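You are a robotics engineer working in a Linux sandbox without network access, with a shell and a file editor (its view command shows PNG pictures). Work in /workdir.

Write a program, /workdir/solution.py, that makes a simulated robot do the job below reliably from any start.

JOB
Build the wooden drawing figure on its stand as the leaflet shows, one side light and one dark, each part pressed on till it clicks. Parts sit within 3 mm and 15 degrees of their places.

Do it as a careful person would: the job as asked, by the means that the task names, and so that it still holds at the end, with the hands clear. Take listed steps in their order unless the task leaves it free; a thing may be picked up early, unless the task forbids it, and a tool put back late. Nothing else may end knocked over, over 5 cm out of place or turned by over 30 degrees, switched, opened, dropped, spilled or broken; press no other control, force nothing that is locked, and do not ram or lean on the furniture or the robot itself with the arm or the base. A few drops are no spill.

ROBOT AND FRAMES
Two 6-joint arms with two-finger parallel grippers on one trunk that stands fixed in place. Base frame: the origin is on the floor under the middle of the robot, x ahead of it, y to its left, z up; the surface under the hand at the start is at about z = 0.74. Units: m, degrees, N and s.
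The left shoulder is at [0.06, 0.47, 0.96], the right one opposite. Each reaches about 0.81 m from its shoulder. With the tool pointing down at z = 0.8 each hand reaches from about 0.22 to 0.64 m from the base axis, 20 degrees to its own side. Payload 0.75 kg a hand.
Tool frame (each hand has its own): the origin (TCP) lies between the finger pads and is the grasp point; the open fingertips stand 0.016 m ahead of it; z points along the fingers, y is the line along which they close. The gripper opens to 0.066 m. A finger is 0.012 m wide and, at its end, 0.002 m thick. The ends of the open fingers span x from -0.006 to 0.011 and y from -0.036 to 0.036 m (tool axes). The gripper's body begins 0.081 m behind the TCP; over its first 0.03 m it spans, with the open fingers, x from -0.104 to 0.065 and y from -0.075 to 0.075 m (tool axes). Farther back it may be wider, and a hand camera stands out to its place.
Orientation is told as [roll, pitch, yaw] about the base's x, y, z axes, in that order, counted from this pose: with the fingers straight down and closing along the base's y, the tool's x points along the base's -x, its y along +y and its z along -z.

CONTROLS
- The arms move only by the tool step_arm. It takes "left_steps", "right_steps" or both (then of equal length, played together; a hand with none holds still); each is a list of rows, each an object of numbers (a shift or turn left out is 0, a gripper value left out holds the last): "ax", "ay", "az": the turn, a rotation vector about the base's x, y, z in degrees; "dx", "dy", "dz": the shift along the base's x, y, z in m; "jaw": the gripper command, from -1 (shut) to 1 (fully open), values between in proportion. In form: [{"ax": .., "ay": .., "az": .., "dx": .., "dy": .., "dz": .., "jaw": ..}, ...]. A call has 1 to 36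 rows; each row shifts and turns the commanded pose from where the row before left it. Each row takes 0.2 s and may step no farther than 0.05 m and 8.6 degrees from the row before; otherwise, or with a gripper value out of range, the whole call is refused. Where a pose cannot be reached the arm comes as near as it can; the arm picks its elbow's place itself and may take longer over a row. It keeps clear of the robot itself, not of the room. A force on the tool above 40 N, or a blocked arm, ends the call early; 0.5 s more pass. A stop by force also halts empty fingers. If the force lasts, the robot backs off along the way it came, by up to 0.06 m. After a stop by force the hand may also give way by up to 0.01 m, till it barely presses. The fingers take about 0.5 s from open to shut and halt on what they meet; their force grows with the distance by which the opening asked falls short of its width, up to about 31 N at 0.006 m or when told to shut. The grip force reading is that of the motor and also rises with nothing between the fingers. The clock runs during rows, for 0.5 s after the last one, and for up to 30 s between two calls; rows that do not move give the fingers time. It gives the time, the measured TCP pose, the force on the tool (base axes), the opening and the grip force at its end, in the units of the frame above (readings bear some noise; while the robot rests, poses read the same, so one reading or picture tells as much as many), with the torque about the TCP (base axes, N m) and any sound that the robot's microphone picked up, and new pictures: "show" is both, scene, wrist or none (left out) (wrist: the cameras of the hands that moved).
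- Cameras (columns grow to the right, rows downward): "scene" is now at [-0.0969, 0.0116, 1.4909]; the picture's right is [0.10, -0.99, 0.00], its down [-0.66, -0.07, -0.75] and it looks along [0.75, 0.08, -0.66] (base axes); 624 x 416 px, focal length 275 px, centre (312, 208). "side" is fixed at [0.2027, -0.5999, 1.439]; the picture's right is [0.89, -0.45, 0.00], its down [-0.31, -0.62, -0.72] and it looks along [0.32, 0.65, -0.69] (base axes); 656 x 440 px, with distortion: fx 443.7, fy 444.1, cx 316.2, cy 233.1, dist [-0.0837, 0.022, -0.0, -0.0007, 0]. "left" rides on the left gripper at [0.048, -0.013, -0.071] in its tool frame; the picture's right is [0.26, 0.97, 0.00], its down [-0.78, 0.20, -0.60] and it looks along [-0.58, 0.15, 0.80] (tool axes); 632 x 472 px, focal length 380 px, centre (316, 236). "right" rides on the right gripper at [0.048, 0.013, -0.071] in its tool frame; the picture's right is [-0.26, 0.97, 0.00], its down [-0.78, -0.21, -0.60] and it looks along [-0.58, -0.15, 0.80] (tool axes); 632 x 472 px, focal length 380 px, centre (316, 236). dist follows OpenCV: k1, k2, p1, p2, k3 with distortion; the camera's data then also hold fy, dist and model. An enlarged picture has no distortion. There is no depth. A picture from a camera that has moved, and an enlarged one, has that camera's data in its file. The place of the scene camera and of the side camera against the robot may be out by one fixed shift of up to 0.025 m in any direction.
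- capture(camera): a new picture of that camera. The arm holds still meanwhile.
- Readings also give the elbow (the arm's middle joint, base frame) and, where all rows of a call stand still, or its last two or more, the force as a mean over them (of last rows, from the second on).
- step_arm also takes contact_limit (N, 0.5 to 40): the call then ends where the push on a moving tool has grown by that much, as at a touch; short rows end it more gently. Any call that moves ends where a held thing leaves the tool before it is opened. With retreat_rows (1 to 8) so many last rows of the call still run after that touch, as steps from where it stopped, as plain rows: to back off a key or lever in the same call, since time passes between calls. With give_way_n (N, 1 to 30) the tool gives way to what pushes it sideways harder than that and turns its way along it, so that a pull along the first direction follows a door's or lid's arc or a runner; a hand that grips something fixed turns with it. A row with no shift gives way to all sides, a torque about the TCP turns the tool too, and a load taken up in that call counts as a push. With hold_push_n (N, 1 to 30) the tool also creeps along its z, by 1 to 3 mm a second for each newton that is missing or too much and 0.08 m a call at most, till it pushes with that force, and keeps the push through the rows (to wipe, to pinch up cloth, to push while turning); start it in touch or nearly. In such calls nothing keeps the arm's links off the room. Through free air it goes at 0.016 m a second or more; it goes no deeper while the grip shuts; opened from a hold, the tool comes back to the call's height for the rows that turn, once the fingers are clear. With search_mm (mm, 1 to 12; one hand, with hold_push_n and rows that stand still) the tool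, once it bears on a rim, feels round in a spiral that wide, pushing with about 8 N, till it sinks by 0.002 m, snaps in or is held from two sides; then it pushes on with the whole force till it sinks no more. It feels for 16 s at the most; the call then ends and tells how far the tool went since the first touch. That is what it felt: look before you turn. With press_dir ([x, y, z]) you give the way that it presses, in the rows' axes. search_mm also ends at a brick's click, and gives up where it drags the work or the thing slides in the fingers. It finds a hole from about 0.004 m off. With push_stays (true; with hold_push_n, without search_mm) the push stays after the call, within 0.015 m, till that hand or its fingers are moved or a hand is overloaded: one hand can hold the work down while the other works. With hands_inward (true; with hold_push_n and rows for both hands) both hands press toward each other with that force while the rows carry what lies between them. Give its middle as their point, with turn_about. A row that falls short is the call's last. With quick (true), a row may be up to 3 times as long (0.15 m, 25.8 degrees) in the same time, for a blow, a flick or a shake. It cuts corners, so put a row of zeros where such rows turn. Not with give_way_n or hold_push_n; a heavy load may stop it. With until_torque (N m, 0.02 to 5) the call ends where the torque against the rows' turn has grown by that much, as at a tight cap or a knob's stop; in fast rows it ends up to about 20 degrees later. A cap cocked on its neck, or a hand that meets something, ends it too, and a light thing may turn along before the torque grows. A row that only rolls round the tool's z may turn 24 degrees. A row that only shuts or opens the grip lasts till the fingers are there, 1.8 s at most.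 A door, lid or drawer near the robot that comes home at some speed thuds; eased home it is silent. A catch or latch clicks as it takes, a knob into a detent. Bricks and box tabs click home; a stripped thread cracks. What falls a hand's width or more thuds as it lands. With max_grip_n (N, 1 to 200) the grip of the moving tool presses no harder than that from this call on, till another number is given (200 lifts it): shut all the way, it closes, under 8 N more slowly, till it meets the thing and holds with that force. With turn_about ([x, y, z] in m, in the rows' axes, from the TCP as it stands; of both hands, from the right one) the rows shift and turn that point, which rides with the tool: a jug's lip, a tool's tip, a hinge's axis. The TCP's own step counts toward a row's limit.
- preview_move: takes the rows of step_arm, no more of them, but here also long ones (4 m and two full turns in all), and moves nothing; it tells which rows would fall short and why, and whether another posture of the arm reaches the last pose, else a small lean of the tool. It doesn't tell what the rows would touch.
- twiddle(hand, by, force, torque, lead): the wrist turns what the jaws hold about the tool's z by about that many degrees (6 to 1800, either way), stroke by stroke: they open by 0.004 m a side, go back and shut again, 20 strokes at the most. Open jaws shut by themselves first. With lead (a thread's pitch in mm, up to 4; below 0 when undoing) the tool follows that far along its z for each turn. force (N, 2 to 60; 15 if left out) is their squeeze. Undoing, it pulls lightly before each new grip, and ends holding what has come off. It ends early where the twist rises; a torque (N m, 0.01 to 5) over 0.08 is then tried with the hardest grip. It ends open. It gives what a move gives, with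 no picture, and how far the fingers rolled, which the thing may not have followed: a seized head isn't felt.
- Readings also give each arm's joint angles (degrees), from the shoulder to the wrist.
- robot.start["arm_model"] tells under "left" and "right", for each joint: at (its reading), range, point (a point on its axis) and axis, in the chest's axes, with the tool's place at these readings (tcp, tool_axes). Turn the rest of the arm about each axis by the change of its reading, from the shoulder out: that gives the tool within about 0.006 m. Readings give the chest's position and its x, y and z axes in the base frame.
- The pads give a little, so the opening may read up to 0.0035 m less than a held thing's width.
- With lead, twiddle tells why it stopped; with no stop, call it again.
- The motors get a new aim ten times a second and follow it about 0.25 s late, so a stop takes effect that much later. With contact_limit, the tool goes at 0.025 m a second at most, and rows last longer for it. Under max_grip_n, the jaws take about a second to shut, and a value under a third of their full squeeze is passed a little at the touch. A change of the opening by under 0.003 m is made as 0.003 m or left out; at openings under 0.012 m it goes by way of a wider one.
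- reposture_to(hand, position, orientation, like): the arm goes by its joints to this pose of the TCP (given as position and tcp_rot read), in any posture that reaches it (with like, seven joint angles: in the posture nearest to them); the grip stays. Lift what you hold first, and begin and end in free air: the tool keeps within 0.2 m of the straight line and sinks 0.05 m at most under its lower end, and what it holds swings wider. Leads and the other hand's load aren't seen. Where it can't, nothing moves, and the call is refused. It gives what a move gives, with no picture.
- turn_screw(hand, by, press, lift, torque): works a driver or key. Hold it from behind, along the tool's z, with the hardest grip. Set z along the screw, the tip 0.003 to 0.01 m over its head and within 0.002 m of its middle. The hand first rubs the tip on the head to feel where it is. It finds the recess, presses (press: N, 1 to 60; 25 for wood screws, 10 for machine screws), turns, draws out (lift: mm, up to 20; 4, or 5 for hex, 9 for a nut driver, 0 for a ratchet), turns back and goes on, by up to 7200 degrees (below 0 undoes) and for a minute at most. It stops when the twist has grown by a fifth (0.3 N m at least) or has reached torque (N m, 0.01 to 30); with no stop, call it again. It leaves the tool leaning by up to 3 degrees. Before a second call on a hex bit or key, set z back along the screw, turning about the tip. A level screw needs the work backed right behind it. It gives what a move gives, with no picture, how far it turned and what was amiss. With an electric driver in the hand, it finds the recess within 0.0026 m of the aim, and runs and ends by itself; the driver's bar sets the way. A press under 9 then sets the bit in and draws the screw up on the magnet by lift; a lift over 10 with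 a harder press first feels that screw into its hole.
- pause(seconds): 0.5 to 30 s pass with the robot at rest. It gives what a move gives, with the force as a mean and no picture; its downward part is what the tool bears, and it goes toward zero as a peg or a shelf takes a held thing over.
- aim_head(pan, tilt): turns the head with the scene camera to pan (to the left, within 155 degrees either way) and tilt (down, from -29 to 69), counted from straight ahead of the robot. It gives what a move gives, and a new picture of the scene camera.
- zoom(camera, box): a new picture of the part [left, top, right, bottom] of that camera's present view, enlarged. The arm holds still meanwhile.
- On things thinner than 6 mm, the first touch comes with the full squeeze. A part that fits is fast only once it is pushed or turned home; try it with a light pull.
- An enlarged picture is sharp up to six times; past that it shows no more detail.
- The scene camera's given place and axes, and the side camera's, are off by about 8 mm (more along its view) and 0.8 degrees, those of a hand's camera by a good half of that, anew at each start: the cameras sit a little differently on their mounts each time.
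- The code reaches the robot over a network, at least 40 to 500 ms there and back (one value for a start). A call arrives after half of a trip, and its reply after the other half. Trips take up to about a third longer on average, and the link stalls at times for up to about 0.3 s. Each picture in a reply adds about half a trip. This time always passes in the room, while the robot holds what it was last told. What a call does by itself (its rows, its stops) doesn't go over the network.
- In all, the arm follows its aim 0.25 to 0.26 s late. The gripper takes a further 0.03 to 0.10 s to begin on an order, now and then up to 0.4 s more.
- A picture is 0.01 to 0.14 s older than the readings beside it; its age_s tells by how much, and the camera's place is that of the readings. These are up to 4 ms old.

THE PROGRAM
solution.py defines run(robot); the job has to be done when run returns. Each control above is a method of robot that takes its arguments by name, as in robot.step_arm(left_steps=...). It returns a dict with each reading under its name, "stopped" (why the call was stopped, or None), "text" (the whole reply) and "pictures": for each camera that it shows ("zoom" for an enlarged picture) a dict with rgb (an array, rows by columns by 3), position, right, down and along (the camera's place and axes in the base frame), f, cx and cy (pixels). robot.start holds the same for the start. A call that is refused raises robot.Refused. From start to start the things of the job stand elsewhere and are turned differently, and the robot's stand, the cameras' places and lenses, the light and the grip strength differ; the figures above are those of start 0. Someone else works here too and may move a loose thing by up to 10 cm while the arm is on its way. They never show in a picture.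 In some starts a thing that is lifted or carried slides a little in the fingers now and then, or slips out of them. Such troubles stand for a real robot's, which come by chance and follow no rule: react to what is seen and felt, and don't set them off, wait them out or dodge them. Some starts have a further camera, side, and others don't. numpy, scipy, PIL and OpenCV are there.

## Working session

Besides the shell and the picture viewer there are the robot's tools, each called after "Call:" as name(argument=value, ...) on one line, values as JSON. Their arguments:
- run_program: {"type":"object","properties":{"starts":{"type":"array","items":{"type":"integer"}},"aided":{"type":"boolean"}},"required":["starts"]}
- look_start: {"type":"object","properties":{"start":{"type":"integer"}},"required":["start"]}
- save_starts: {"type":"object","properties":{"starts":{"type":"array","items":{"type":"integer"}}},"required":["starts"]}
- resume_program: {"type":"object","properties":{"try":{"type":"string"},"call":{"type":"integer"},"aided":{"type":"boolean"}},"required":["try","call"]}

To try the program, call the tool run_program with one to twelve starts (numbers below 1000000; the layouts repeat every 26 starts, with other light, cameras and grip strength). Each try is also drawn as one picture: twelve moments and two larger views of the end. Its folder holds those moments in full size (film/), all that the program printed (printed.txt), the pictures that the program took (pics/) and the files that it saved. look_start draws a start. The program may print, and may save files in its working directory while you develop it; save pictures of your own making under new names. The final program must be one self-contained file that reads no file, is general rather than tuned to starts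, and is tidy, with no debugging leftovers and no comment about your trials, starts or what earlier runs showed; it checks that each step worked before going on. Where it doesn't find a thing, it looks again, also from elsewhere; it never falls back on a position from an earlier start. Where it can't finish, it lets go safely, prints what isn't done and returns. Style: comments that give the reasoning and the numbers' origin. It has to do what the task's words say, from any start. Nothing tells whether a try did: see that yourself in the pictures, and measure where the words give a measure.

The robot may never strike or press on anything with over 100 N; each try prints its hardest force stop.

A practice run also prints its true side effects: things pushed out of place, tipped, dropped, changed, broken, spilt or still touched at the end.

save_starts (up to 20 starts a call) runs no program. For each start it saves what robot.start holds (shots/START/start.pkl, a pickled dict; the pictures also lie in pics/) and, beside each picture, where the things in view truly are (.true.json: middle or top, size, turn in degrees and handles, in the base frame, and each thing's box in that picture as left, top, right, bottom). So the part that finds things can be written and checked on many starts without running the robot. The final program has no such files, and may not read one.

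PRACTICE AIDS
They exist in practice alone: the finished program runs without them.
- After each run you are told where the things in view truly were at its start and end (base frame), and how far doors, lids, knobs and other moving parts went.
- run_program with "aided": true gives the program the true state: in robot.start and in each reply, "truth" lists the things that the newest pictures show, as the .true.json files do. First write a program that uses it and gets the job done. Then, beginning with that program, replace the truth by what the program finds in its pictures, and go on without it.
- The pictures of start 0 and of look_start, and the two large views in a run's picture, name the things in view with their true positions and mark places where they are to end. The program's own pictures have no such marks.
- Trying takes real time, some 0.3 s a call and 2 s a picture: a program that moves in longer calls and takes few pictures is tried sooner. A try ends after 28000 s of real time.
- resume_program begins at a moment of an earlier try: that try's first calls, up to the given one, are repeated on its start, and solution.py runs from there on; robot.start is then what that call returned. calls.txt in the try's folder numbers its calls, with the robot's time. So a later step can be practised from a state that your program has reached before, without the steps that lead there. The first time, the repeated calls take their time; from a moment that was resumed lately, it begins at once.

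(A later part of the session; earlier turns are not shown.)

```bash
cd /workdir && cat src/e_survey.py
```

```text
# ---------------------------------------------------------------------------
# Finding things on the table
# ---------------------------------------------------------------------------

# The part of the table that is searched (x and y ranges): all that the arms can reach.
AREA = np.array([[0.20, 0.80], [-0.56, 0.56]])
# How far a part's axis tilts from the upright when it lies; this follows from its taper.
LYING = {"shin": 87, "thigh": 86, "upper arm": 93, "forearm": 92, "hand": 98, "hips": 100, "chest": 86, "head": 78}
ROUND = ("shin", "thigh", "upper arm", "forearm", "head")
# Parts in plain view reach a merit of 1.6 to 1.8, look-alikes up to 1.4.
CONVINCING = 1.5
LIMBS = ("shin", "thigh", "upper arm", "forearm", "hand")


def grounded(name, way):
    """A part's pose when it is turned this way, with its middle over the origin and its lowest point level with it."""
    thing = Thing(name, None)
    way = way @ shift(*-thing.middle)
    return shift(0, 0, -apply(way, thing.points)[:, 2].min()) @ way


def rests(name):
    """The ways in which a part can rest. Upright is the last."""
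    kind = kind_of(name)
    ways = [rx(LYING[kind] * DEG)] if kind in LYING else [ry(np.pi / 2), ry(-np.pi / 2)] if kind == "foot" else []
    if kind == "chest":
        ways.append(ways[0] @ rz(np.pi))
    return [grounded(name, way) for way in ways + [np.eye(4)]]


RESTS = {name: rests(name) for name in SHAPES}


@functools.cache
def symmetries(name):
    """The turns that leave a part looking the same."""
    kind = kind_of(name)
    step = 10 if kind in ROUND else 180 if kind in ("hips", "hand") else 360
    return np.array([rz(a * DEG) for a in range(0, 360, step)])


def lean(thing):
    """The turn (a rotation vector) that would lay a thing as it rests on a flat floor."""
    ups = (np.array(RESTS[thing.name])[:, None] @ symmetries(thing.name))[..., 2, :3].reshape(-1, 3)
    return swing(thing.T[:3, :3] @ ups[(ups @ thing.T[2, :3]).argmax()], UP)


def facets(thing):
    """The poses near its own in which a thing may rest. An oval doesn't lie flat, but rolled by 8.2 degrees either way."""
    flat = turn(lean(thing), thing.centre) @ thing.T
    return [flat @ rz(roll * DEG) for roll in ((-8.2, 8.2) if kind_of(thing.name) in OVAL and flat[2, 2] < 0.8 else (0,))]


class Board(Thing):
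    """The board that the kit lies on. Its frame is at the middle of its top."""

    def __init__(self, T):
        across, along, thick = np.divide(BOARD, (2, 2, 1))
        super().__init__("board", T, [box((-across, across), (-along, along), (-thick, 0), "board")])
        self.things = {}

    def inside(self, points):
        """How far points lie within its edges."""
        return (np.multiply(BOARD[:2], MM / 2) - np.abs(apply(inv(self.T), points)[..., :2])).min(-1)

    def floor(self, points):
        """The height of what lies under points. The step is spread over 8 mm, as places are no surer."""
        return TABLE + (FLOOR - TABLE) * ramp(self.inside(points), -1 * MM, 7 * MM)

    def raised(self, points):
        """How much the stand's base adds to the floor under points."""
        if "stand" not in self.things:
            return 0
        height, radius = np.multiply(PROFILES["stand"][-1], MM)
        return height * (np.linalg.norm((points - self.things["stand"].T[:3, 3])[..., :2], axis=-1) < radius)

    def tipped(self, thing):
        """A flat thing's pose; and, if it lies across the edge, the pose that it has when tipped onto the table."""
        inside = self.inside(apply(thing.T, thing.points))
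        if inside.min() > -10 * MM or inside.max() < -4 * MM:
            return [thing.T]
        inward = unit(self.inside(thing.centre + np.eye(3) * MM) - self.inside(thing.centre))
        slope = np.arcsin(min(BOARD[2] * MM / (-inside.min() - 3 * MM), 0.45))
        return [thing.T, turn(np.cross(inward, UP) * slope, thing.centre) @ thing.T]

    def bear(self, thing, eye):
        """Slides a thing along the line of sight till it rests on table, board or stand.

        A picture hardly tells its distance, nor a small part's lean of a few degrees.
        """
        slight = (2.5 if thing.name == "stand" else 6) * DEG
        thing.T = next((T for T in facets(thing) if gap(T, thing.T)[1] < slight), thing.T)
        way, base = unit(thing.centre - eye), self.raised(thing.centre) * (thing.name != "stand")
        for _ in range(3):
            points = apply(thing.T, thing.points)
            high = (points[:, 2] - self.floor(points)).min() - base
            thing.T = shift(*(way / -way[2] if way[2] < -0.4 else -UP) * high * 0.9) @ thing.T


def lying_slack(thing, shifts=4.0, turns=10.0):
    """A loose thing may be off in the table's plane; it may also lean on a pin or the board's edge."""
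    return Slack([thing], shift(*thing.centre), (shifts, shifts, 0.4), (turns / 2, turns / 2, turns))


def tell_facet(view, thing, screens):
    """Lays an oval on the facet that fits its outline better. Fitted freely, it tends to stay halfway."""
    guesses = [Thing(thing.name, T) for T in facets(thing)]
    for guess in guesses:
        fit([view], [guess], [Slack([guess], shift(*guess.centre), (2, 2, 1), (0.5, 0.5, 4))], (2, 1.5, 1, 1), screens)
    best = max(guesses, key=lambda guess: guess.score + 0.03 * (gap(guess.T, thing.T)[1] < 5 * DEG))
    if best.score > thing.score - 0.05:
        thing.T, thing.score = best.T, best.score


def tell_roll(views, part, screens):
    """Finds a flat part's turn about its own axis. Only its width tells that, and a fit follows it by a few degrees only."""
    guesses = [Thing(part.name, part.T @ rz(roll * DEG)) for roll in (0, 14, -14, 28, -28)]
    for guess in guesses:
        fit(views, [guess], [Slack([guess], guess.T, 1, (3, 3, 3))], (2, 1.5, 1, 0.7), screens)
    best = max(guesses, key=lambda guess: guess.score)
    log("roll", *[guess.score for guess in guesses], rotvec(inv(part.T) @ best.T) / DEG)
    if best.score > guesses[0].score + 0.03:
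        part.T = part.T @ rz(rotvec(inv(part.T) @ best.T)[2])


def tell_shoulders(view, chest, screens):
    """Turns the chest round if its dark shoulder is the paler one; its outline is the same either way.

    Like spots on both shoulders are compared: light wood is paler by 0.4 to 1 (log). A shadow may
    mislead one view, so views add up.
    """
    ways = unit(unit(view.T[:3, 3] - chest.centre) + RANDOM.uniform(-0.7, 0.7, (200, 3)))
    points = (apply(chest.T, np.multiply([(-SHOULDERS, 0, 52), (SHOULDERS, 0, 52)], MM))[:, None] + 11.5 * MM * ways).reshape(-1, 3)
    pixels = view.project(points)[0]
    clear = view.holds(pixels, 2) & (sample(view.wood, pixels[None])[0] > 0.5)
    for hull in [Hull(view, thing, piece) for thing in [chest, *screens] for piece in thing.pieces]:
        if hull.shows:
            clear &= ~((hull.outside(pixels) < 0) & hull.hides(points))
    light, dark = np.log(sample(view.rgb, pixels.reshape(2, -1, 2))[..., 1] + 8)
    pairs = clear.reshape(2, -1).all(0)
    if pairs.sum() > 15:
        chest.contrast += np.median((light - dark)[pairs])
        log("shoulders", pairs.sum(), np.median((light - dark)[pairs]), chest.contrast)
    if chest.contrast < 0:
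        chest.T, chest.contrast = chest.T @ rz(np.pi), -chest.contrast


def neutral(rgb):
    """The colour that grey would have among these pixels, at the brightness of table and board.

    Against green, the table's red and blue are -0.12 and -0.15 (log), the board's -0.02 and 0.07.
    """
    tints = np.log((rgb + 8) / (rgb[:, 1:2] + 8))
    cast = tints - np.where(tints[:, 2:] > -0.04, (-0.02, 0, 0.07), (-0.12, 0, -0.15))
    plain = np.abs(cast).max(1) < 0.11
    if plain.sum() < 500:
        return np.median(rgb[:, 1])
    return np.median(rgb[plain, 1]) * np.exp(np.median(cast[plain], 0))


class TopView:
    """Pictures from one standpoint, laid onto the table's plane at 1 mm a pixel (rows: x, columns: y)."""

    def __init__(self, views, screens=()):
        self.views, self.screens, self.eye = views, screens, views[0].T[:3, 3]
        xs, ys = (np.arange(low, high, MM) for low, high in AREA)
        self.grid = np.stack([*np.meshgrid(xs, ys, indexing="ij"), np.full((len(xs), len(ys)), FLOOR)], -1)
        self.rgb = np.zeros(self.grid.shape, np.float32)
        self.wood = np.zeros(self.grid.shape[:2], np.float32)
        self.seen = np.zeros(self.grid.shape[:2], bool)
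        for view in views:
            pixels, depth = view.project(self.grid)
            hidden = painted([view.project(apply(screen.T, piece.points))[0] for screen in screens for piece in screen.pieces],
                             view.wood.shape)
            free = sample(cv2.dilate(hidden, np.ones((7, 7))), pixels) == 0
            # Rays flatter than 22 degrees smear what stands on the table over what lies behind it.
            shown = free & view.holds(pixels, 1) & (depth > 0.02) & (unit(self.eye - self.grid)[..., 2] > np.sin(22 * DEG))
            if not shown.any():
                continue
            rgb, wood = sample(view.rgb, pixels)[shown], sample(view.wood, pixels)[shown]
            self.rgb[shown] = rgb / neutral(rgb)
            self.wood[shown] = wood
            self.seen |= shown
        pale = ramp(self.rgb[..., 0], 0.9, 1.15)
        self.light, self.dark = self.wood * (0.5 + 0.5 * pale), self.wood * (1 - 0.9 * pale)

    def cells(self, points):
        """Where points show in the top view (column, row)."""
        drop = np.maximum(self.eye[2] - points[..., 2:], 0.01)
        flat = self.eye[:2] + (points[..., :2] - self.eye[:2]) * (self.eye[2] - FLOOR) / drop
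        return np.clip((flat - AREA[:, 0]) / MM, -5000, 5000)[..., ::-1].astype(np.float32)

    def cover(self, thing, stuffs=("light", "dark", "black")):
        """The mask of what a thing covers."""
        return painted([self.cells(apply(thing.T, piece.points)) for piece in thing.pieces if piece.stuff in stuffs],
                       self.wood.shape)

    def shade(self, name):
        """The map of a part's wood. The other wood counts a little: light parts have shaded rims."""
        return self.wood if name in ("stand", "chest") else self.dark if "dark" in name else self.light

    def likeness(self, thing):
        """How much more of its wood lies within a thing's outline than in a ring around it."""
        clouds = [self.cells(apply(thing.T, piece.points)) for piece in thing.pieces if piece.stuff != "metal"]
        corner, size = window(np.vstack(clouds), 6)
        weights = stamp(painted([cloud - corner for cloud in clouds], size[::-1]), 9)
        return (cut(self.shade(thing.name), corner, size) * weights).sum()

    def find_board(self):
        r, g, b = np.moveaxis(np.log(self.rgb + 0.05), -1, 0)
        blue = cv2.morphologyEx(((b > g - 0.03) & (b > r + 0.02) & self.seen).astype(np.uint8), cv2.MORPH_OPEN, np.ones((9, 9)))
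        blue = cv2.resize(blue.astype(np.float32), None, fx=0.25, fy=0.25, interpolation=cv2.INTER_AREA) - 0.4
        found = []
        for yaw in np.arange(-30, 31, 2) * DEG:
            corners = apply(rz(yaw), np.multiply([(-1, -1, 0), (-1, 1, 0), (1, 1, 0), (1, -1, 0)], BOARD) / 8)[:, 1::-1]
            mask = np.zeros((201, 201), np.float32)
            cv2.fillConvexPoly(mask, np.round(corners + 100).astype(np.int32), 1)
            _, best, _, (column, row) = cv2.minMaxLoc(cv2.matchTemplate(np.pad(blue, 100), mask, cv2.TM_CCORR))
            found.append((best / mask.sum(), yaw, self.grid[4 * row + 2, 4 * column + 2]))
        best, yaw, middle = max(found, key=lambda entry: entry[0])
        return Board(shift(*middle) @ rz(yaw)) if best > 0.2 else None

    def clutter(self, board, things):
        """Points on what is neither table, board nor part. White beyond the board is the standing leaflet."""
        r, g, b = np.moveaxis(np.log(self.rgb + 0.05), -1, 0)
        other = self.seen & ((g < r + 0.03) | (g > 0.4)) & (board.inside(self.grid) < -0.01)
        local = apply(inv(board.T), self.grid)
        for thing in things:
            other &= cv2.dilate(self.cover(thing), np.ones((13, 13))) == 0
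        white = other & (g > 0.3) & (np.abs(r - b) < 0.3) & (local[..., 0] > 0.15) & (np.abs(local[..., 1]) < 0.42)
        points = []
        for mask, grow, heights in ((other, 35, (0.015, 0.035)), (white, 11, np.arange(0, 0.28, 0.015))):
            mask = cv2.morphologyEx(cv2.morphologyEx(mask.astype(np.uint8), cv2.MORPH_CLOSE, np.ones((5, 5))),
                                    cv2.MORPH_OPEN, np.ones((grow, grow)))[::12, ::12]
            if grow == 11:
                mask = mask & (np.cumsum(mask, 0) == 1)
            # The leaflet leans back by about a quarter of its height.
            points += [self.grid[::12, ::12][mask > 0] + (0.25 * height * (grow == 11), 0, height) for height in heights]
        return np.vstack(points)

    def guesses(self, name, board, blob):
        """The best poses of a part within a blob (left, top, width, height, area), by masks at 2 mm a pixel."""
        middle = self.grid[blob[1] + blob[3] // 2, blob[0] + blob[2] // 2].copy()
        middle[2] = board.floor(middle)
        solid = [piece.points for piece in SHAPES[name] if piece.stuff in ("light", "dark")]
        found = []
        for way in RESTS[name]:
            yaws = np.arange(0, 360, 360 if upright_round(name, way) else 12) * DEG
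            clouds = [self.cells(apply(way, points) @ axis_turns(2, -yaws) + middle) / 2 for points in solid]
            corner, size = window(np.concatenate(clouds, 1).reshape(-1, 2), 3)
            room = np.maximum(blob[2:4] // 2 - size // 3, 8) + size
            start = (blob[:2] + blob[2:4] // 2) // 2 - room // 2
            shade = cv2.resize(cut(self.shade(name), 2 * start, 2 * room), tuple(room), interpolation=cv2.INTER_AREA)
            tried = []
            for k, yaw in enumerate(yaws):
                mask = painted([cloud[k] - corner for cloud in clouds], size[::-1])
                if 4 * mask.sum() > 2.2 * blob[4]:
                    continue
                _, best, _, at = cv2.minMaxLoc(cv2.matchTemplate(shade, stamp(mask, 5), cv2.TM_CCORR))
                tried.append((best, yaw, middle + np.r_[(start + at - corner)[::-1] * 2 * MM, 0]))
            # A part looks much alike from several sides: keep the best pose of each quarter turn.
            while tried:
                best, yaw, at = max(tried, key=lambda entry: entry[0])
                found.append((best, name, at, shift(*at) @ rz(yaw) @ way))
                tried = [entry for entry in tried if np.cos(entry[1] - yaw) < 0.3]
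        return [entry for entry in found if entry[0] > 0.3]

    def turn_stand(self, stand):
        """Turns the stand so that its prints lie on the palest and the darkest patch."""
        spots = np.array([(x, y, 18) for x in (-LEGS, LEGS) for y in range(-28, 10, 4)]) * MM

        def contrast(T):
            cream, dark = sample(self.rgb, self.cells(apply(T, spots))[None]).reshape(2, -1, 3)
            return cream[:, 2].mean() - dark[:, 0].mean()
        stand.T = max((stand.T @ rz(yaw * DEG) for yaw in range(0, 360, 5)), key=contrast)

    def judge(self, thing, board, known, reaches):
        """Fits a guess and gives its merit: up to 1 for its edges, up to 1 for its mask, less for leaning."""
        views = [view for view in self.views if view.holds(view.project(thing.centre)[0], -60)]
        near = [other for other in known if np.linalg.norm(other.centre - thing.centre) < 0.12]
        fit(views, [thing], [lying_slack(thing)], reaches, [*near, board, *self.screens])
        board.bear(thing, self.eye)
        thing.merit = thing.score + self.likeness(thing) - min(0.25 * np.linalg.norm(lean(thing)), 0.12)
        return thing.merit

    def second_guess(self, thing, board, known):
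        """Tries a thing that fits poorly in all its rests and turns about its spot, then in poses near the best."""
        at = np.r_[thing.centre[:2], board.floor(thing.centre)]
        # Propped against something, an oval may stand on its edge.
        ways = RESTS[thing.name] + [grounded(thing.name, way @ rz(np.pi / 2)) for way in RESTS[thing.name][:-1] if kind_of(thing.name) in OVAL]
        poses = [T for way in ways for yaw in range(0, 360, 30) for T in board.tipped(Thing(thing.name, shift(*at) @ rz(yaw * DEG) @ way))]
        for _ in range(3):
            guesses = [Thing(thing.name, T) for T in poses]
            guesses.sort(key=lambda guess: -self.judge(guess, board, known, (4, 2.5, 2)))
            thing = max([thing, *guesses[:4]], key=lambda guess: self.judge(guess, board, known, (2, 1.5, 1)))
            if thing.merit > CONVINCING:
                break
            poses = [shift(x * MM, y * MM) @ turn(np.multiply(turns, DEG), thing.centre) @ thing.T @ rz(roll * DEG)
                     for x, y, roll, *turns in RANDOM.normal(0, (4, 3, 25, 12, 12, 15), (24, 6))]
        return thing

    def find(self, names, board, known=(), decoys=()):
        """Finds these things among the wooden blobs, apart from the things known. Decoys are finds that proved wrong."""
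        taken = np.zeros(self.wood.shape, np.uint8)
        for thing in known:
            taken |= self.cover(thing)
        free = ((self.wood > 0.5) & (cv2.dilate(taken, np.ones((3, 3))) == 0)).astype(np.uint8)
        _, labels, blobs, _ = cv2.connectedComponentsWithStats(cv2.morphologyEx(free, cv2.MORPH_OPEN, np.ones((5, 5))))
        guesses = []
        for label, blob in enumerate(blobs):
            if label == 0 or blob[4] < 110 or blob[2:4].max() > 330:
                continue
            mine = labels == label
            pale = (self.light[mine] > self.dark[mine]).sum()
            for name in names:
                if (blob[4] - pale if "dark" in name else pale) > 80:
                    guesses += self.guesses(name, board, blob)
        # Only guesses that come near the best one for their spot are worth fitting, and few of them finely.
        rough = []
        merits, spots = np.array([g[0] for g in guesses]), np.array([g[2] for g in guesses])
        for best, name, at, T in guesses:
            if best > 0.78 * merits[np.linalg.norm(spots - at, axis=1) < 0.012].max():
                for thing in [Thing(name, way) for way in board.tipped(Thing(name, T))]:
                    if name == "stand":
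                        self.turn_stand(thing)
                    if self.judge(thing, board, known, (3.5, 2)) > 0.6:
                        rough.append(thing)
        merits, spots = np.array([t.merit for t in rough]), np.array([t.centre for t in rough])
        fine = [thing for thing, at in zip(rough, spots)
                if thing.merit > merits[np.linalg.norm(spots - at, axis=1) < 0.012].max() - 0.35
                and self.judge(thing, board, known, (2, 1.5, 1)) > 1.0]
        chosen = {}
        for thing in sorted(fine, key=lambda thing: -thing.merit):
            mask = self.cover(thing)
            if thing.name in chosen or (mask & taken).sum() > 0.3 * mask.sum():
                continue
            if thing.merit < CONVINCING and thing.name != "stand":
                thing = self.second_guess(thing, board, [*known, *chosen.values()])
            if thing.merit > CONVINCING or not is_decoy(thing, decoys):
                chosen[thing.name] = thing
                taken |= self.cover(thing)
        return chosen


def find_on_base(view, name, board, known, decoys):
    """The likeliest pose of a part that has fallen onto the stand's base, or None.

    Wood on wood leaves only edges to go by; those of the things known don't count.
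    """
    explained = KDTree(Outline(view, known).pixels)

    def news(guess, reaches):
        fit([view], [guess], [lying_slack(guess)], reaches, known)
        board.bear(guess, view.T[:3, 3])
        line = Outline(view, [guess], known)
        if len(line.places) < 20 or is_decoy(guess, decoys):
            return -np.inf
        miss, sure = line.find(1 * MM)
        fresh = explained.query(line.pixels)[0] > 1.5 * MM * line.scale
        return (np.minimum(2 * sure, 1) * (np.abs(miss) < 0.7 * MM) - 0.4) @ fresh / np.sqrt(len(fresh))

    spots = np.array([(x, y, 18) for x in range(-45, 46, 9) for y in range(-45, 46, 9) if np.hypot(x, y) < 50]) * MM
    guesses = [Thing(name, board.things["stand"].T @ shift(*spot) @ rz(yaw * DEG) @ way)
               for spot in spots for way in RESTS[name] for yaw in range(0, 360, 360 if upright_round(name, way) else 24)]
    guesses.sort(key=lambda guess: -news(guess, (4, 2.5)))
    best = max(guesses[:60], key=lambda guess: news(guess, (3, 2, 1.5, 1)))
    log("on base", view, [best], known, best.centre / MM, news(best, (1,)))
    return best if news(best, (1,)) > 0.3 else None


def upright_round(name, way):
    return way[2, 2] > 0.9 and kind_of(name) in ROUND + ("stand",)


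def is_decoy(thing, decoys):
    return any(decoy.name == thing.name and np.linalg.norm(thing.centre - decoy.centre) < 0.02 for decoy in decoys)


def painted(clouds, shape):
    """The mask of the convex hulls of these clouds of pixels."""
    mask = np.zeros(shape, np.uint8)
    for cloud in clouds:
        cv2.fillConvexPoly(mask, np.round(cv2.convexHull(cloud.astype(np.float32)) * 8).astype(np.int32), 1, shift=3)
    return mask


def window(cloud, margin):
    corner = np.floor(cloud.min(0)).astype(int) - margin
    return corner, np.ceil(cloud.max(0)).astype(int) + margin + 1 - corner


def stamp(mask, width):
    """Weights that give the mean within a mask less the mean in a ring around it."""
    ring = cv2.dilate(mask, np.ones((width, width))) - mask
    return mask * np.float32(1 / max(mask.sum(), 1)) - ring * np.float32(1 / max(ring.sum(), 1))


def level(views, board):
    """Corrects the scene camera's height and tilt by the board's known size."""
    # The camera may be off by a fixed 25 mm and a further 8 mm and 0.8 degrees.
    slacks = [Slack(views, shift(*views[0].T[:3, 3]), (0.01, 0.01, 16), (0.8, 0.8, 0.001)),
              Slack([board], board.T, (30, 30, 0.01), (0.001, 0.001, 5))]
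    fit(views, [board], slacks, (20, 15, 10, 6, 4, 3, 2))
```

```bash
cd /workdir && cat src/g_cell.py
```

```text
# ---------------------------------------------------------------------------
# Seeing and moving among the things
# ---------------------------------------------------------------------------

class Cell:
    """The robot and what it knows of the table.

    Things are kept in one frame, that of the scene camera's survey. Each hand picture tells anew where
    that hand is in it, so that the arms' own errors drop out.
    """

    def __init__(self, robot):
        self.link = Link(robot)
        self.arms = [Arm(self.link, "left"), Arm(self.link, "right")]
        # The things by name, and the names of those that are in their places, the stand first.
        self.things, self.built = {}, []
        self.board, self.clutter, self.hints = None, np.zeros((0, 3)), np.zeros((0, 3))
        self.scene, self.scene_fix = None, np.eye(4)
        # By name: the grips tried on a thing where it lies, and how often it was put down. Names of
        # the parts that will stay in reach beside the figure, and of those that the last survey missed.
        self.spent, self.moved = collections.defaultdict(list), collections.Counter()
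        self.in_reach, self.lost = set(), set()
        # Finds that didn't bear a closer look, and names of parts that were seen to be home but not heard to snap.
        self.decoys, self.unheard = [], []

    @property
    def figure(self):
        return [self.things[name] for name in self.built]

    @property
    def loose(self):
        return [thing for thing in self.things.values() if thing not in self.figure]

    @property
    def to_do(self):
        return [name for name in ORDER if name not in self.built]

    @property
    def missing(self):
        return [name for name in SHAPES if name not in [*self.things, *(arm.load.name for arm in self.arms if arm.load)]]

    def forget(self, name):
        self.decoys.append(self.things.pop(name))

    def figure_slack(self, shifts, turns):
        """The stand slides on the board under a push of some 5 N, with all that is on it."""
        return Slack(self.figure, self.things["stand"].T, (shifts, shifts, 0.3), (0.1, 0.1, turns))

    def obstacles(self, *but):
        """What stands on the table. An arm that is left out has the other arm in its way, too."""
        others = [other.cloud() for other in self.arms if other not in but and any(arm in but for arm in self.arms)]
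        return Obstacles(self.board, [thing for thing in self.things.values() if thing not in but],
                         np.vstack([self.clutter, *others]))

    def other(self, arm):
        return self.arms[arm is self.arms[0]]

    def home(self, arm):
        """A pose that leaves the whole table in the scene camera's view and the other arm free."""
        return shift(*arm.shoulder + (0.22, 0.04 * arm.side, 0.1)) @ ry(np.pi)

    def travel(self, arm, T):
        """Takes a hand to T through free air, after the other one has gone home."""
        self.park(self.other(arm))
        self.go(arm, T)

    def park(self, arm):
        if gap(arm.where(), self.home(arm))[0] > 0.05:
            self.go(arm, self.home(arm))

    def go(self, arm, T):
        obstacles, goal = self.obstacles(arm), arm.joints(T, anyhow=True)
        route = obstacles.route(arm, goal, 0.025) or obstacles.route(arm, goal, 0.01)
        if route is None:
            raise Setback(f"the {arm.name} arm has no clear way")
        path, before = [], arm.q
        for q in route:
            arm.recall(q)
            q = arm.joints(arm.reading(arm.tool(q)), anyhow=True)
            # A row at rest keeps the trailing arm from cutting the corner.
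            path += [q + arm.lag(q, np.sign(q - before))] * 2
            before = q
        # Under the stand's weight, fast joints rub so hard that it reads as a blow.
        arm.drive(path, 0.45 if arm.weight else 1)

    def calibrate(self, arm, picture):
        """Finds where a hand's camera sits from the fingertips in its picture. Tells whether these showed."""
        view = View(picture)
        view.T = arm.mount.copy()
        tips = Thing("fingertips", np.eye(4), fingers(round(arm.opening, 4), 4))
        fit([view], [tips], [Slack([view], view.T, (3, 3, 5), 0.3)], (9, 7, 5, 4, 3, 2, 1, 0.7))
        log("calibrated", arm.name, tips.score, (view.T[:3, 3] - arm.mount[:3, 3]) / MM)
        if tips.score > 0.35:
            arm.camera = view.T
        return tips.score > 0.35

    def scene_view(self, box):
        view = View(self.link("zoom", camera="scene", box=[float(edge) for edge in box])["pictures"]["zoom"])
        view.T = self.scene_fix @ view.T
        return view

    def scene_zoom(self, point, times=6):
        """An enlarged scene picture around a point."""
        size = self.scene.size / times
        corner = np.clip(self.scene.project(apply(inv(self.scene_fix), point))[0] - size / 2, 0, self.scene.size - size)
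        return self.scene_view([*corner, *corner + size])

    def scene_tiles(self):
        """Enlarged scene pictures that cover the table, at about 1.5 pixels a millimetre."""
        size, views = self.scene.size / 5.2, []
        x, y = np.meshgrid(*(np.linspace(low, high, 30) for low, high in AREA + [[0.02, -0.02], [0.04, -0.04]]))
        pixels = self.scene.project(np.column_stack([x.ravel(), y.ravel(), np.full(x.size, FLOOR)]))[0]

        def corners(values, span, limit):
            low, high = max(values.min(), 0), min(values.max(), limit)
            return np.clip(np.linspace(low, high - span, int(np.ceil((high - low) / span / 0.97))), 0, limit - span)

        for top in corners(pixels[:, 1], size[1], self.scene.size[1]):
            band = pixels[(pixels[:, 1] >= top) & (pixels[:, 1] <= top + size[1])]
            views += [self.scene_view([left, top, left + size[0], top + size[1]])
                      for left in corners(band[:, 0], size[0], self.scene.size[0])]
        return views

    def begin(self):
        """Measures the cameras, finds board and parts, and brings the survey's frame onto the arms'."""
        firsts = [(arm, arm.T, self.link.start["pictures"][arm.name]) for arm in self.arms]
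        for arm, T, picture in firsts:
            self.calibrate(arm, picture)
            arm.anchor(arm.joints(self.home(arm)))
        for pan, tilt in ((0, 50), (15, 45), (-15, 55)):
            self.scene = View(self.link("aim_head", pan=pan, tilt=tilt)["pictures"]["scene"])
            views = self.scene_tiles()
            if board := TopView(views).find_board():
                self.board, board.things = board, self.things
                break
        else:
            raise Setback("the kit's board is not in sight")
        before = views[0].T
        level(views, self.board)
        self.scene_fix = views[0].T @ inv(before)
        self.survey(views)
        offsets = []
        for arm, T, picture in firsts:
            view, hand, shown = self.look(arm, 0.06, picture)
            if len(shown) > 2:
                offsets.append(arm.off * (1, 1, 0))
                if self.missing:
                    self.take_stock(TopView([view], [hand]))
            arm.note_pose(arm.tool(arm.aim))
        if offsets:
            back = shift(*-np.mean(offsets, axis=0))
            for thing in [self.board, *self.things.values()]:
                thing.T = back @ thing.T
            self.clutter, self.scene_fix = apply(back, self.clutter), back @ self.scene_fix
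            for arm in self.arms:
                arm.off, arm.sightings = apply(back, arm.off), []
        if self.missing:
            self.seek(self.missing)

    def take_stock(self, top):
        """Checks the loose things against a view from above, and seeks all others in what is left over."""
        sure = self.figure
        shows = top.seen & (sum((top.cover(thing) for thing in sure), np.zeros(top.seen.shape)) == 0)
        unseen, doubtful = [], []
        for thing in [thing for thing in self.things.values() if thing not in sure]:
            mask, T = top.cover(thing) > 0, thing.T
            if shows[mask].sum() <= 0.75 * mask.sum():
                unseen.append(thing)
            elif top.judge(thing, self.board, [other for other in self.things.values() if other is not thing], (3, 2, 1.5, 1)) > CONVINCING:
                sure = sure + [thing]
            else:
                thing.T = T
                doubtful.append(thing)
        held = [arm.load for arm in self.arms if arm.load]
        sought = [name for name in SHAPES if name not in [thing.name for thing in sure + held]]
        found = top.find(sought, self.board, sure + unseen, self.decoys)
        for thing in unseen:
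            # A thing that is believed to lie out of view only gives way to a clear find.
            if thing.name in found and found[thing.name].merit < max(CONVINCING, thing.merit - 0.1):
                del found[thing.name]
        for thing in doubtful:
            if top.likeness(thing) < 0.3 or any(np.linalg.norm(other.centre - thing.centre) < 0.012 for other in found.values()):
                del self.things[thing.name]
        self.things.update(found)
        for view in top.views:
            self.check_shoulders(view, top.screens)
        log("stock", "doubtful", [t.name for t in doubtful], *[f"{n}:{t.merit:.2f}" for n, t in found.items()], "MISSING", self.missing)

    def check_shoulders(self, view, screens):
        chest = self.things.get("chest")
        if chest in self.loose and chest.score > 0.45:
            tell_shoulders(view, chest, [*screens, *(thing for thing in self.things.values() if thing is not chest)])

    def follow_figure(self):
        """Finds the figure in a scene picture if it has been pushed. Gives that picture's view."""
        start, tried = [thing.T for thing in self.figure], []
        at = self.figure[0].centre
        view = self.scene_zoom((at + self.figure[-1].centre) / 2, 3)
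        screens = self.loose + [Thing("body", arm.where(), HAND_BODY + fingers(round(arm.opening, 2))) for arm in self.arms]
        for yaw in (None, 0, 15, -15, 35, -35):
            if yaw is not None:
                slack = self.figure_slack(10, 10)
                slack.move(np.r_[0, 0, 0, 0, 0, yaw * DEG])
                pixel = view.project(at + search([view], self.figure, [], self.figure, 0.11))[0]
                slack.move(np.r_[(view.on_plane(pixel, at[2]) - at) @ slack.hinge[:3, :3], 0, 0, 0])
            fit([view], self.figure, [self.figure_slack(5, 8), Slack([view], shift(*at), 0.3, 0.3)], (6, 4, 3, 2, 1.5, 1), screens)
            tried.append((mean_score(self.figure), [thing.T for thing in self.figure]))
            log("figure", view, self.figure, screens, yaw, tried[-1][0], self.figure[0].T[:3, 3] / MM, rotvec(self.figure[0].T) / DEG)
            for thing, T in zip(self.figure, start):
                thing.T = T
            if tried[-1][0] > 0.55:
                break
        score, poses = max(tried, key=lambda entry: entry[0])
        # Small differences are left to the closer looks.
        if score > 0.45 and np.any(np.greater(gap(poses[0], start[0]), (4 * MM, 4 * DEG))):
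            for thing, T in zip(self.figure, poses):
                thing.T = T
        return view

    def check_figure(self):
        """Forgets parts that have come off the figure."""
        view = self.follow_figure()
        fit([view], self.figure, [Slack([view], shift(*self.figure[0].centre), 4, 0.5)], (4, 3, 2, 1.5, 1), self.loose)
        log("check", view, self.figure, self.loose)
        for thing in self.figure[:0:-1] * int(mean_score(self.figure) > 0.4):
            if thing.seen > 25 and thing.score < 0.2 and not any(thing.name in bearers_of(name) for name in self.built):
                self.built.remove(thing.name)
                del self.things[thing.name]
        self.link.snaps = min(self.link.snaps, len(self.built) - 1)

    def survey(self, views=None):
        """Takes stock with the scene camera. Notes where missing parts may be: unexplained wood, or behind the figure."""
        if not views:
            for arm in self.arms:
                self.park(arm)
        top = TopView(views or self.scene_tiles())
        if len(self.built) > 1:
            self.check_figure()
        else:
            # A bare stand is sought anew, as its outline alone doesn't tell its turn.
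            self.built.clear()
            self.things.pop("stand", None)
        self.take_stock(top)
        self.lost = set(self.missing)
        self.clutter = top.clutter(self.board, self.things.values())
        left = top.wood > 0.5
        for thing in self.loose:
            left &= cv2.dilate(top.cover(thing), np.ones((7, 7))) == 0
        self.hints = top.grid[left & (self.board.inside(top.grid) > -0.1)][::20]

    def seek(self, names):
        """Looks for things from close above, all over the table, the likeliest spots first."""
        spots = np.array([(x, y, FLOOR) for x in (0.34, 0.57) for y in (-0.38, -0.19, 0, 0.19, 0.38)])
        spots[:, :2] += RANDOM.uniform(-0.03, 0.03, (len(spots), 2))
        last = {decoy.name: decoy.centre for decoy in self.decoys if decoy.name in names}
        spots, self.hints = np.vstack([*last.values(), spots]), np.vstack([self.hints, *list(last.values()) * 50])
        while len(spots) and set(names) & set(self.missing):
            near = np.linalg.norm(spots[:, None] - self.hints, axis=2) < 0.13
            best = near.sum(1).argmax()
            self.look_down(spots[best])
            spots, self.hints = np.delete(spots, best, 0), self.hints[~near[best]]

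    def look_down(self, spot):
        """Takes stock from close above a spot."""
        arm = self.arms[int(spot[1] < 0)]
        ways = np.array([(x, y, z) for x in (-0.14, -0.07, 0) for y in (-0.08, 0, 0.08) for z in (0.24, 0.3)])
        T = self.obstacles().vantage(arm, spot, ways, 15 * np.linalg.norm(ways[:, :2], axis=1))
        if T is not None:
            self.park(self.other(arm))
            view, hand, _ = self.look_from(arm, T, 0.03)
            self.take_stock(TopView([view], [hand]))

    def seek_on_base(self, name):
        """Looks at the stand's base from either side, low enough for a part on it to show its shaded flanks."""
        for arm in self.arms:
            ways = 0.2 * unit([(x, arm.side * y, z) for x in (-1, -0.4) for y in (0.4, 1) for z in (0.7, 1)])
            T = self.obstacles().vantage(arm, self.things["stand"].T[:3, 3] + 0.02 * UP, ways, 10 * ways[:, 2])
            if T is not None and name not in self.things:
                self.park(self.other(arm))
                view, hand, _ = self.look_from(arm, T, 0.03)
                if thing := find_on_base(view, name, self.board, [hand, *self.things.values()], self.decoys):
                    self.things[name] = thing

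    def look_from(self, arm, T, reach):
        """Takes an empty hand to T and looks. Wide open, its fingers hide least."""
        if arm.opening < STROKE - 3 * MM:
            arm.jaws(STROKE)
        self.go(arm, T)
        return self.look(arm, reach)

    def hand_view(self, arm, picture=None):
        """A picture from a hand, and that hand as a thing, both where the hand is believed to be."""
        view = View(picture or self.link("capture", camera=arm.name)["pictures"][arm.name])
        arm.note_pose(view.T @ inv(arm.mount))
        hand = Thing("hand", arm.where(), fingers(round(arm.opening, 3)))
        view.T = hand.T @ arm.camera
        return view, hand

    def look(self, arm, reach, picture=None):
        """Finds a hand's place, and that of the things near it, from its picture.

        The hand may be off by about reach. Gives the picture's view, the hand, and the things that showed.
        """
        view, hand = self.hand_view(arm, picture)
        screens = [hand] + ([Thing(arm.load.name, hand.T @ arm.grip)] if arm.load else [])
        rig = [view, *screens]
        things = [thing for thing in self.things.values() if view.holds(view.project(thing.centre)[0], -20)
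                  and 0.03 < view.project(thing.centre)[1] < view.T[2, 3] - TABLE + 0.25]
        before = {thing: thing.T for thing in things + self.figure}
        slack = Slack(rig, hand.T, max(2, reach / MM / 3), 2.5 if reach else 1)
        if reach:
            slack.move(np.r_[search([view], things, [], rig, reach) @ hand.T[:3, :3], 0, 0, 0])
            fit([view], things + [self.board], [slack], (10, 8, 6, 5, 4, 3), screens)
        # Board, figure and parts share out what they disagree.
        free = [lying_slack(thing, 2.5, 5) for thing in things if thing not in self.figure]
        free.append(Slack([self.board], self.board.T, (1.5, 1.5, 0.01), (0.001, 0.001, 0.2)))
        if self.figure:
            free.append(self.figure_slack(1.5, 1))
        fit([view], things + [self.board], [slack] + free, (4, 3, 2, 1.5, 1) if reach else (3, 2, 1.5, 1), screens)
        for thing in things:
            if (len(facets(thing)) > 1 and thing.seen > 20 and view.project(thing.centre)[1] < 0.22
                    and np.linalg.norm(lean(thing)) < 18 * DEG):
                tell_facet(view, thing, [*screens, *(other for other in things if other is not thing)])
        shown = [thing for thing in things if thing.score > 0.45]
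        kept = shown + (self.figure if set(self.figure) & set(shown) else [])
        for thing, T in before.items():
            if thing not in kept:
                thing.T = T
            elif thing not in self.figure:
                self.board.bear(thing, view.T[:3, 3])
        if shown:
            arm.seen_at(hand.T)
        if reach:
            self.check_shoulders(view, screens)
        log("look", arm.name, view, things + [self.board], screens, arm.off / MM, rotvec(arm.askew) / DEG)
        return view, hand, shown
```

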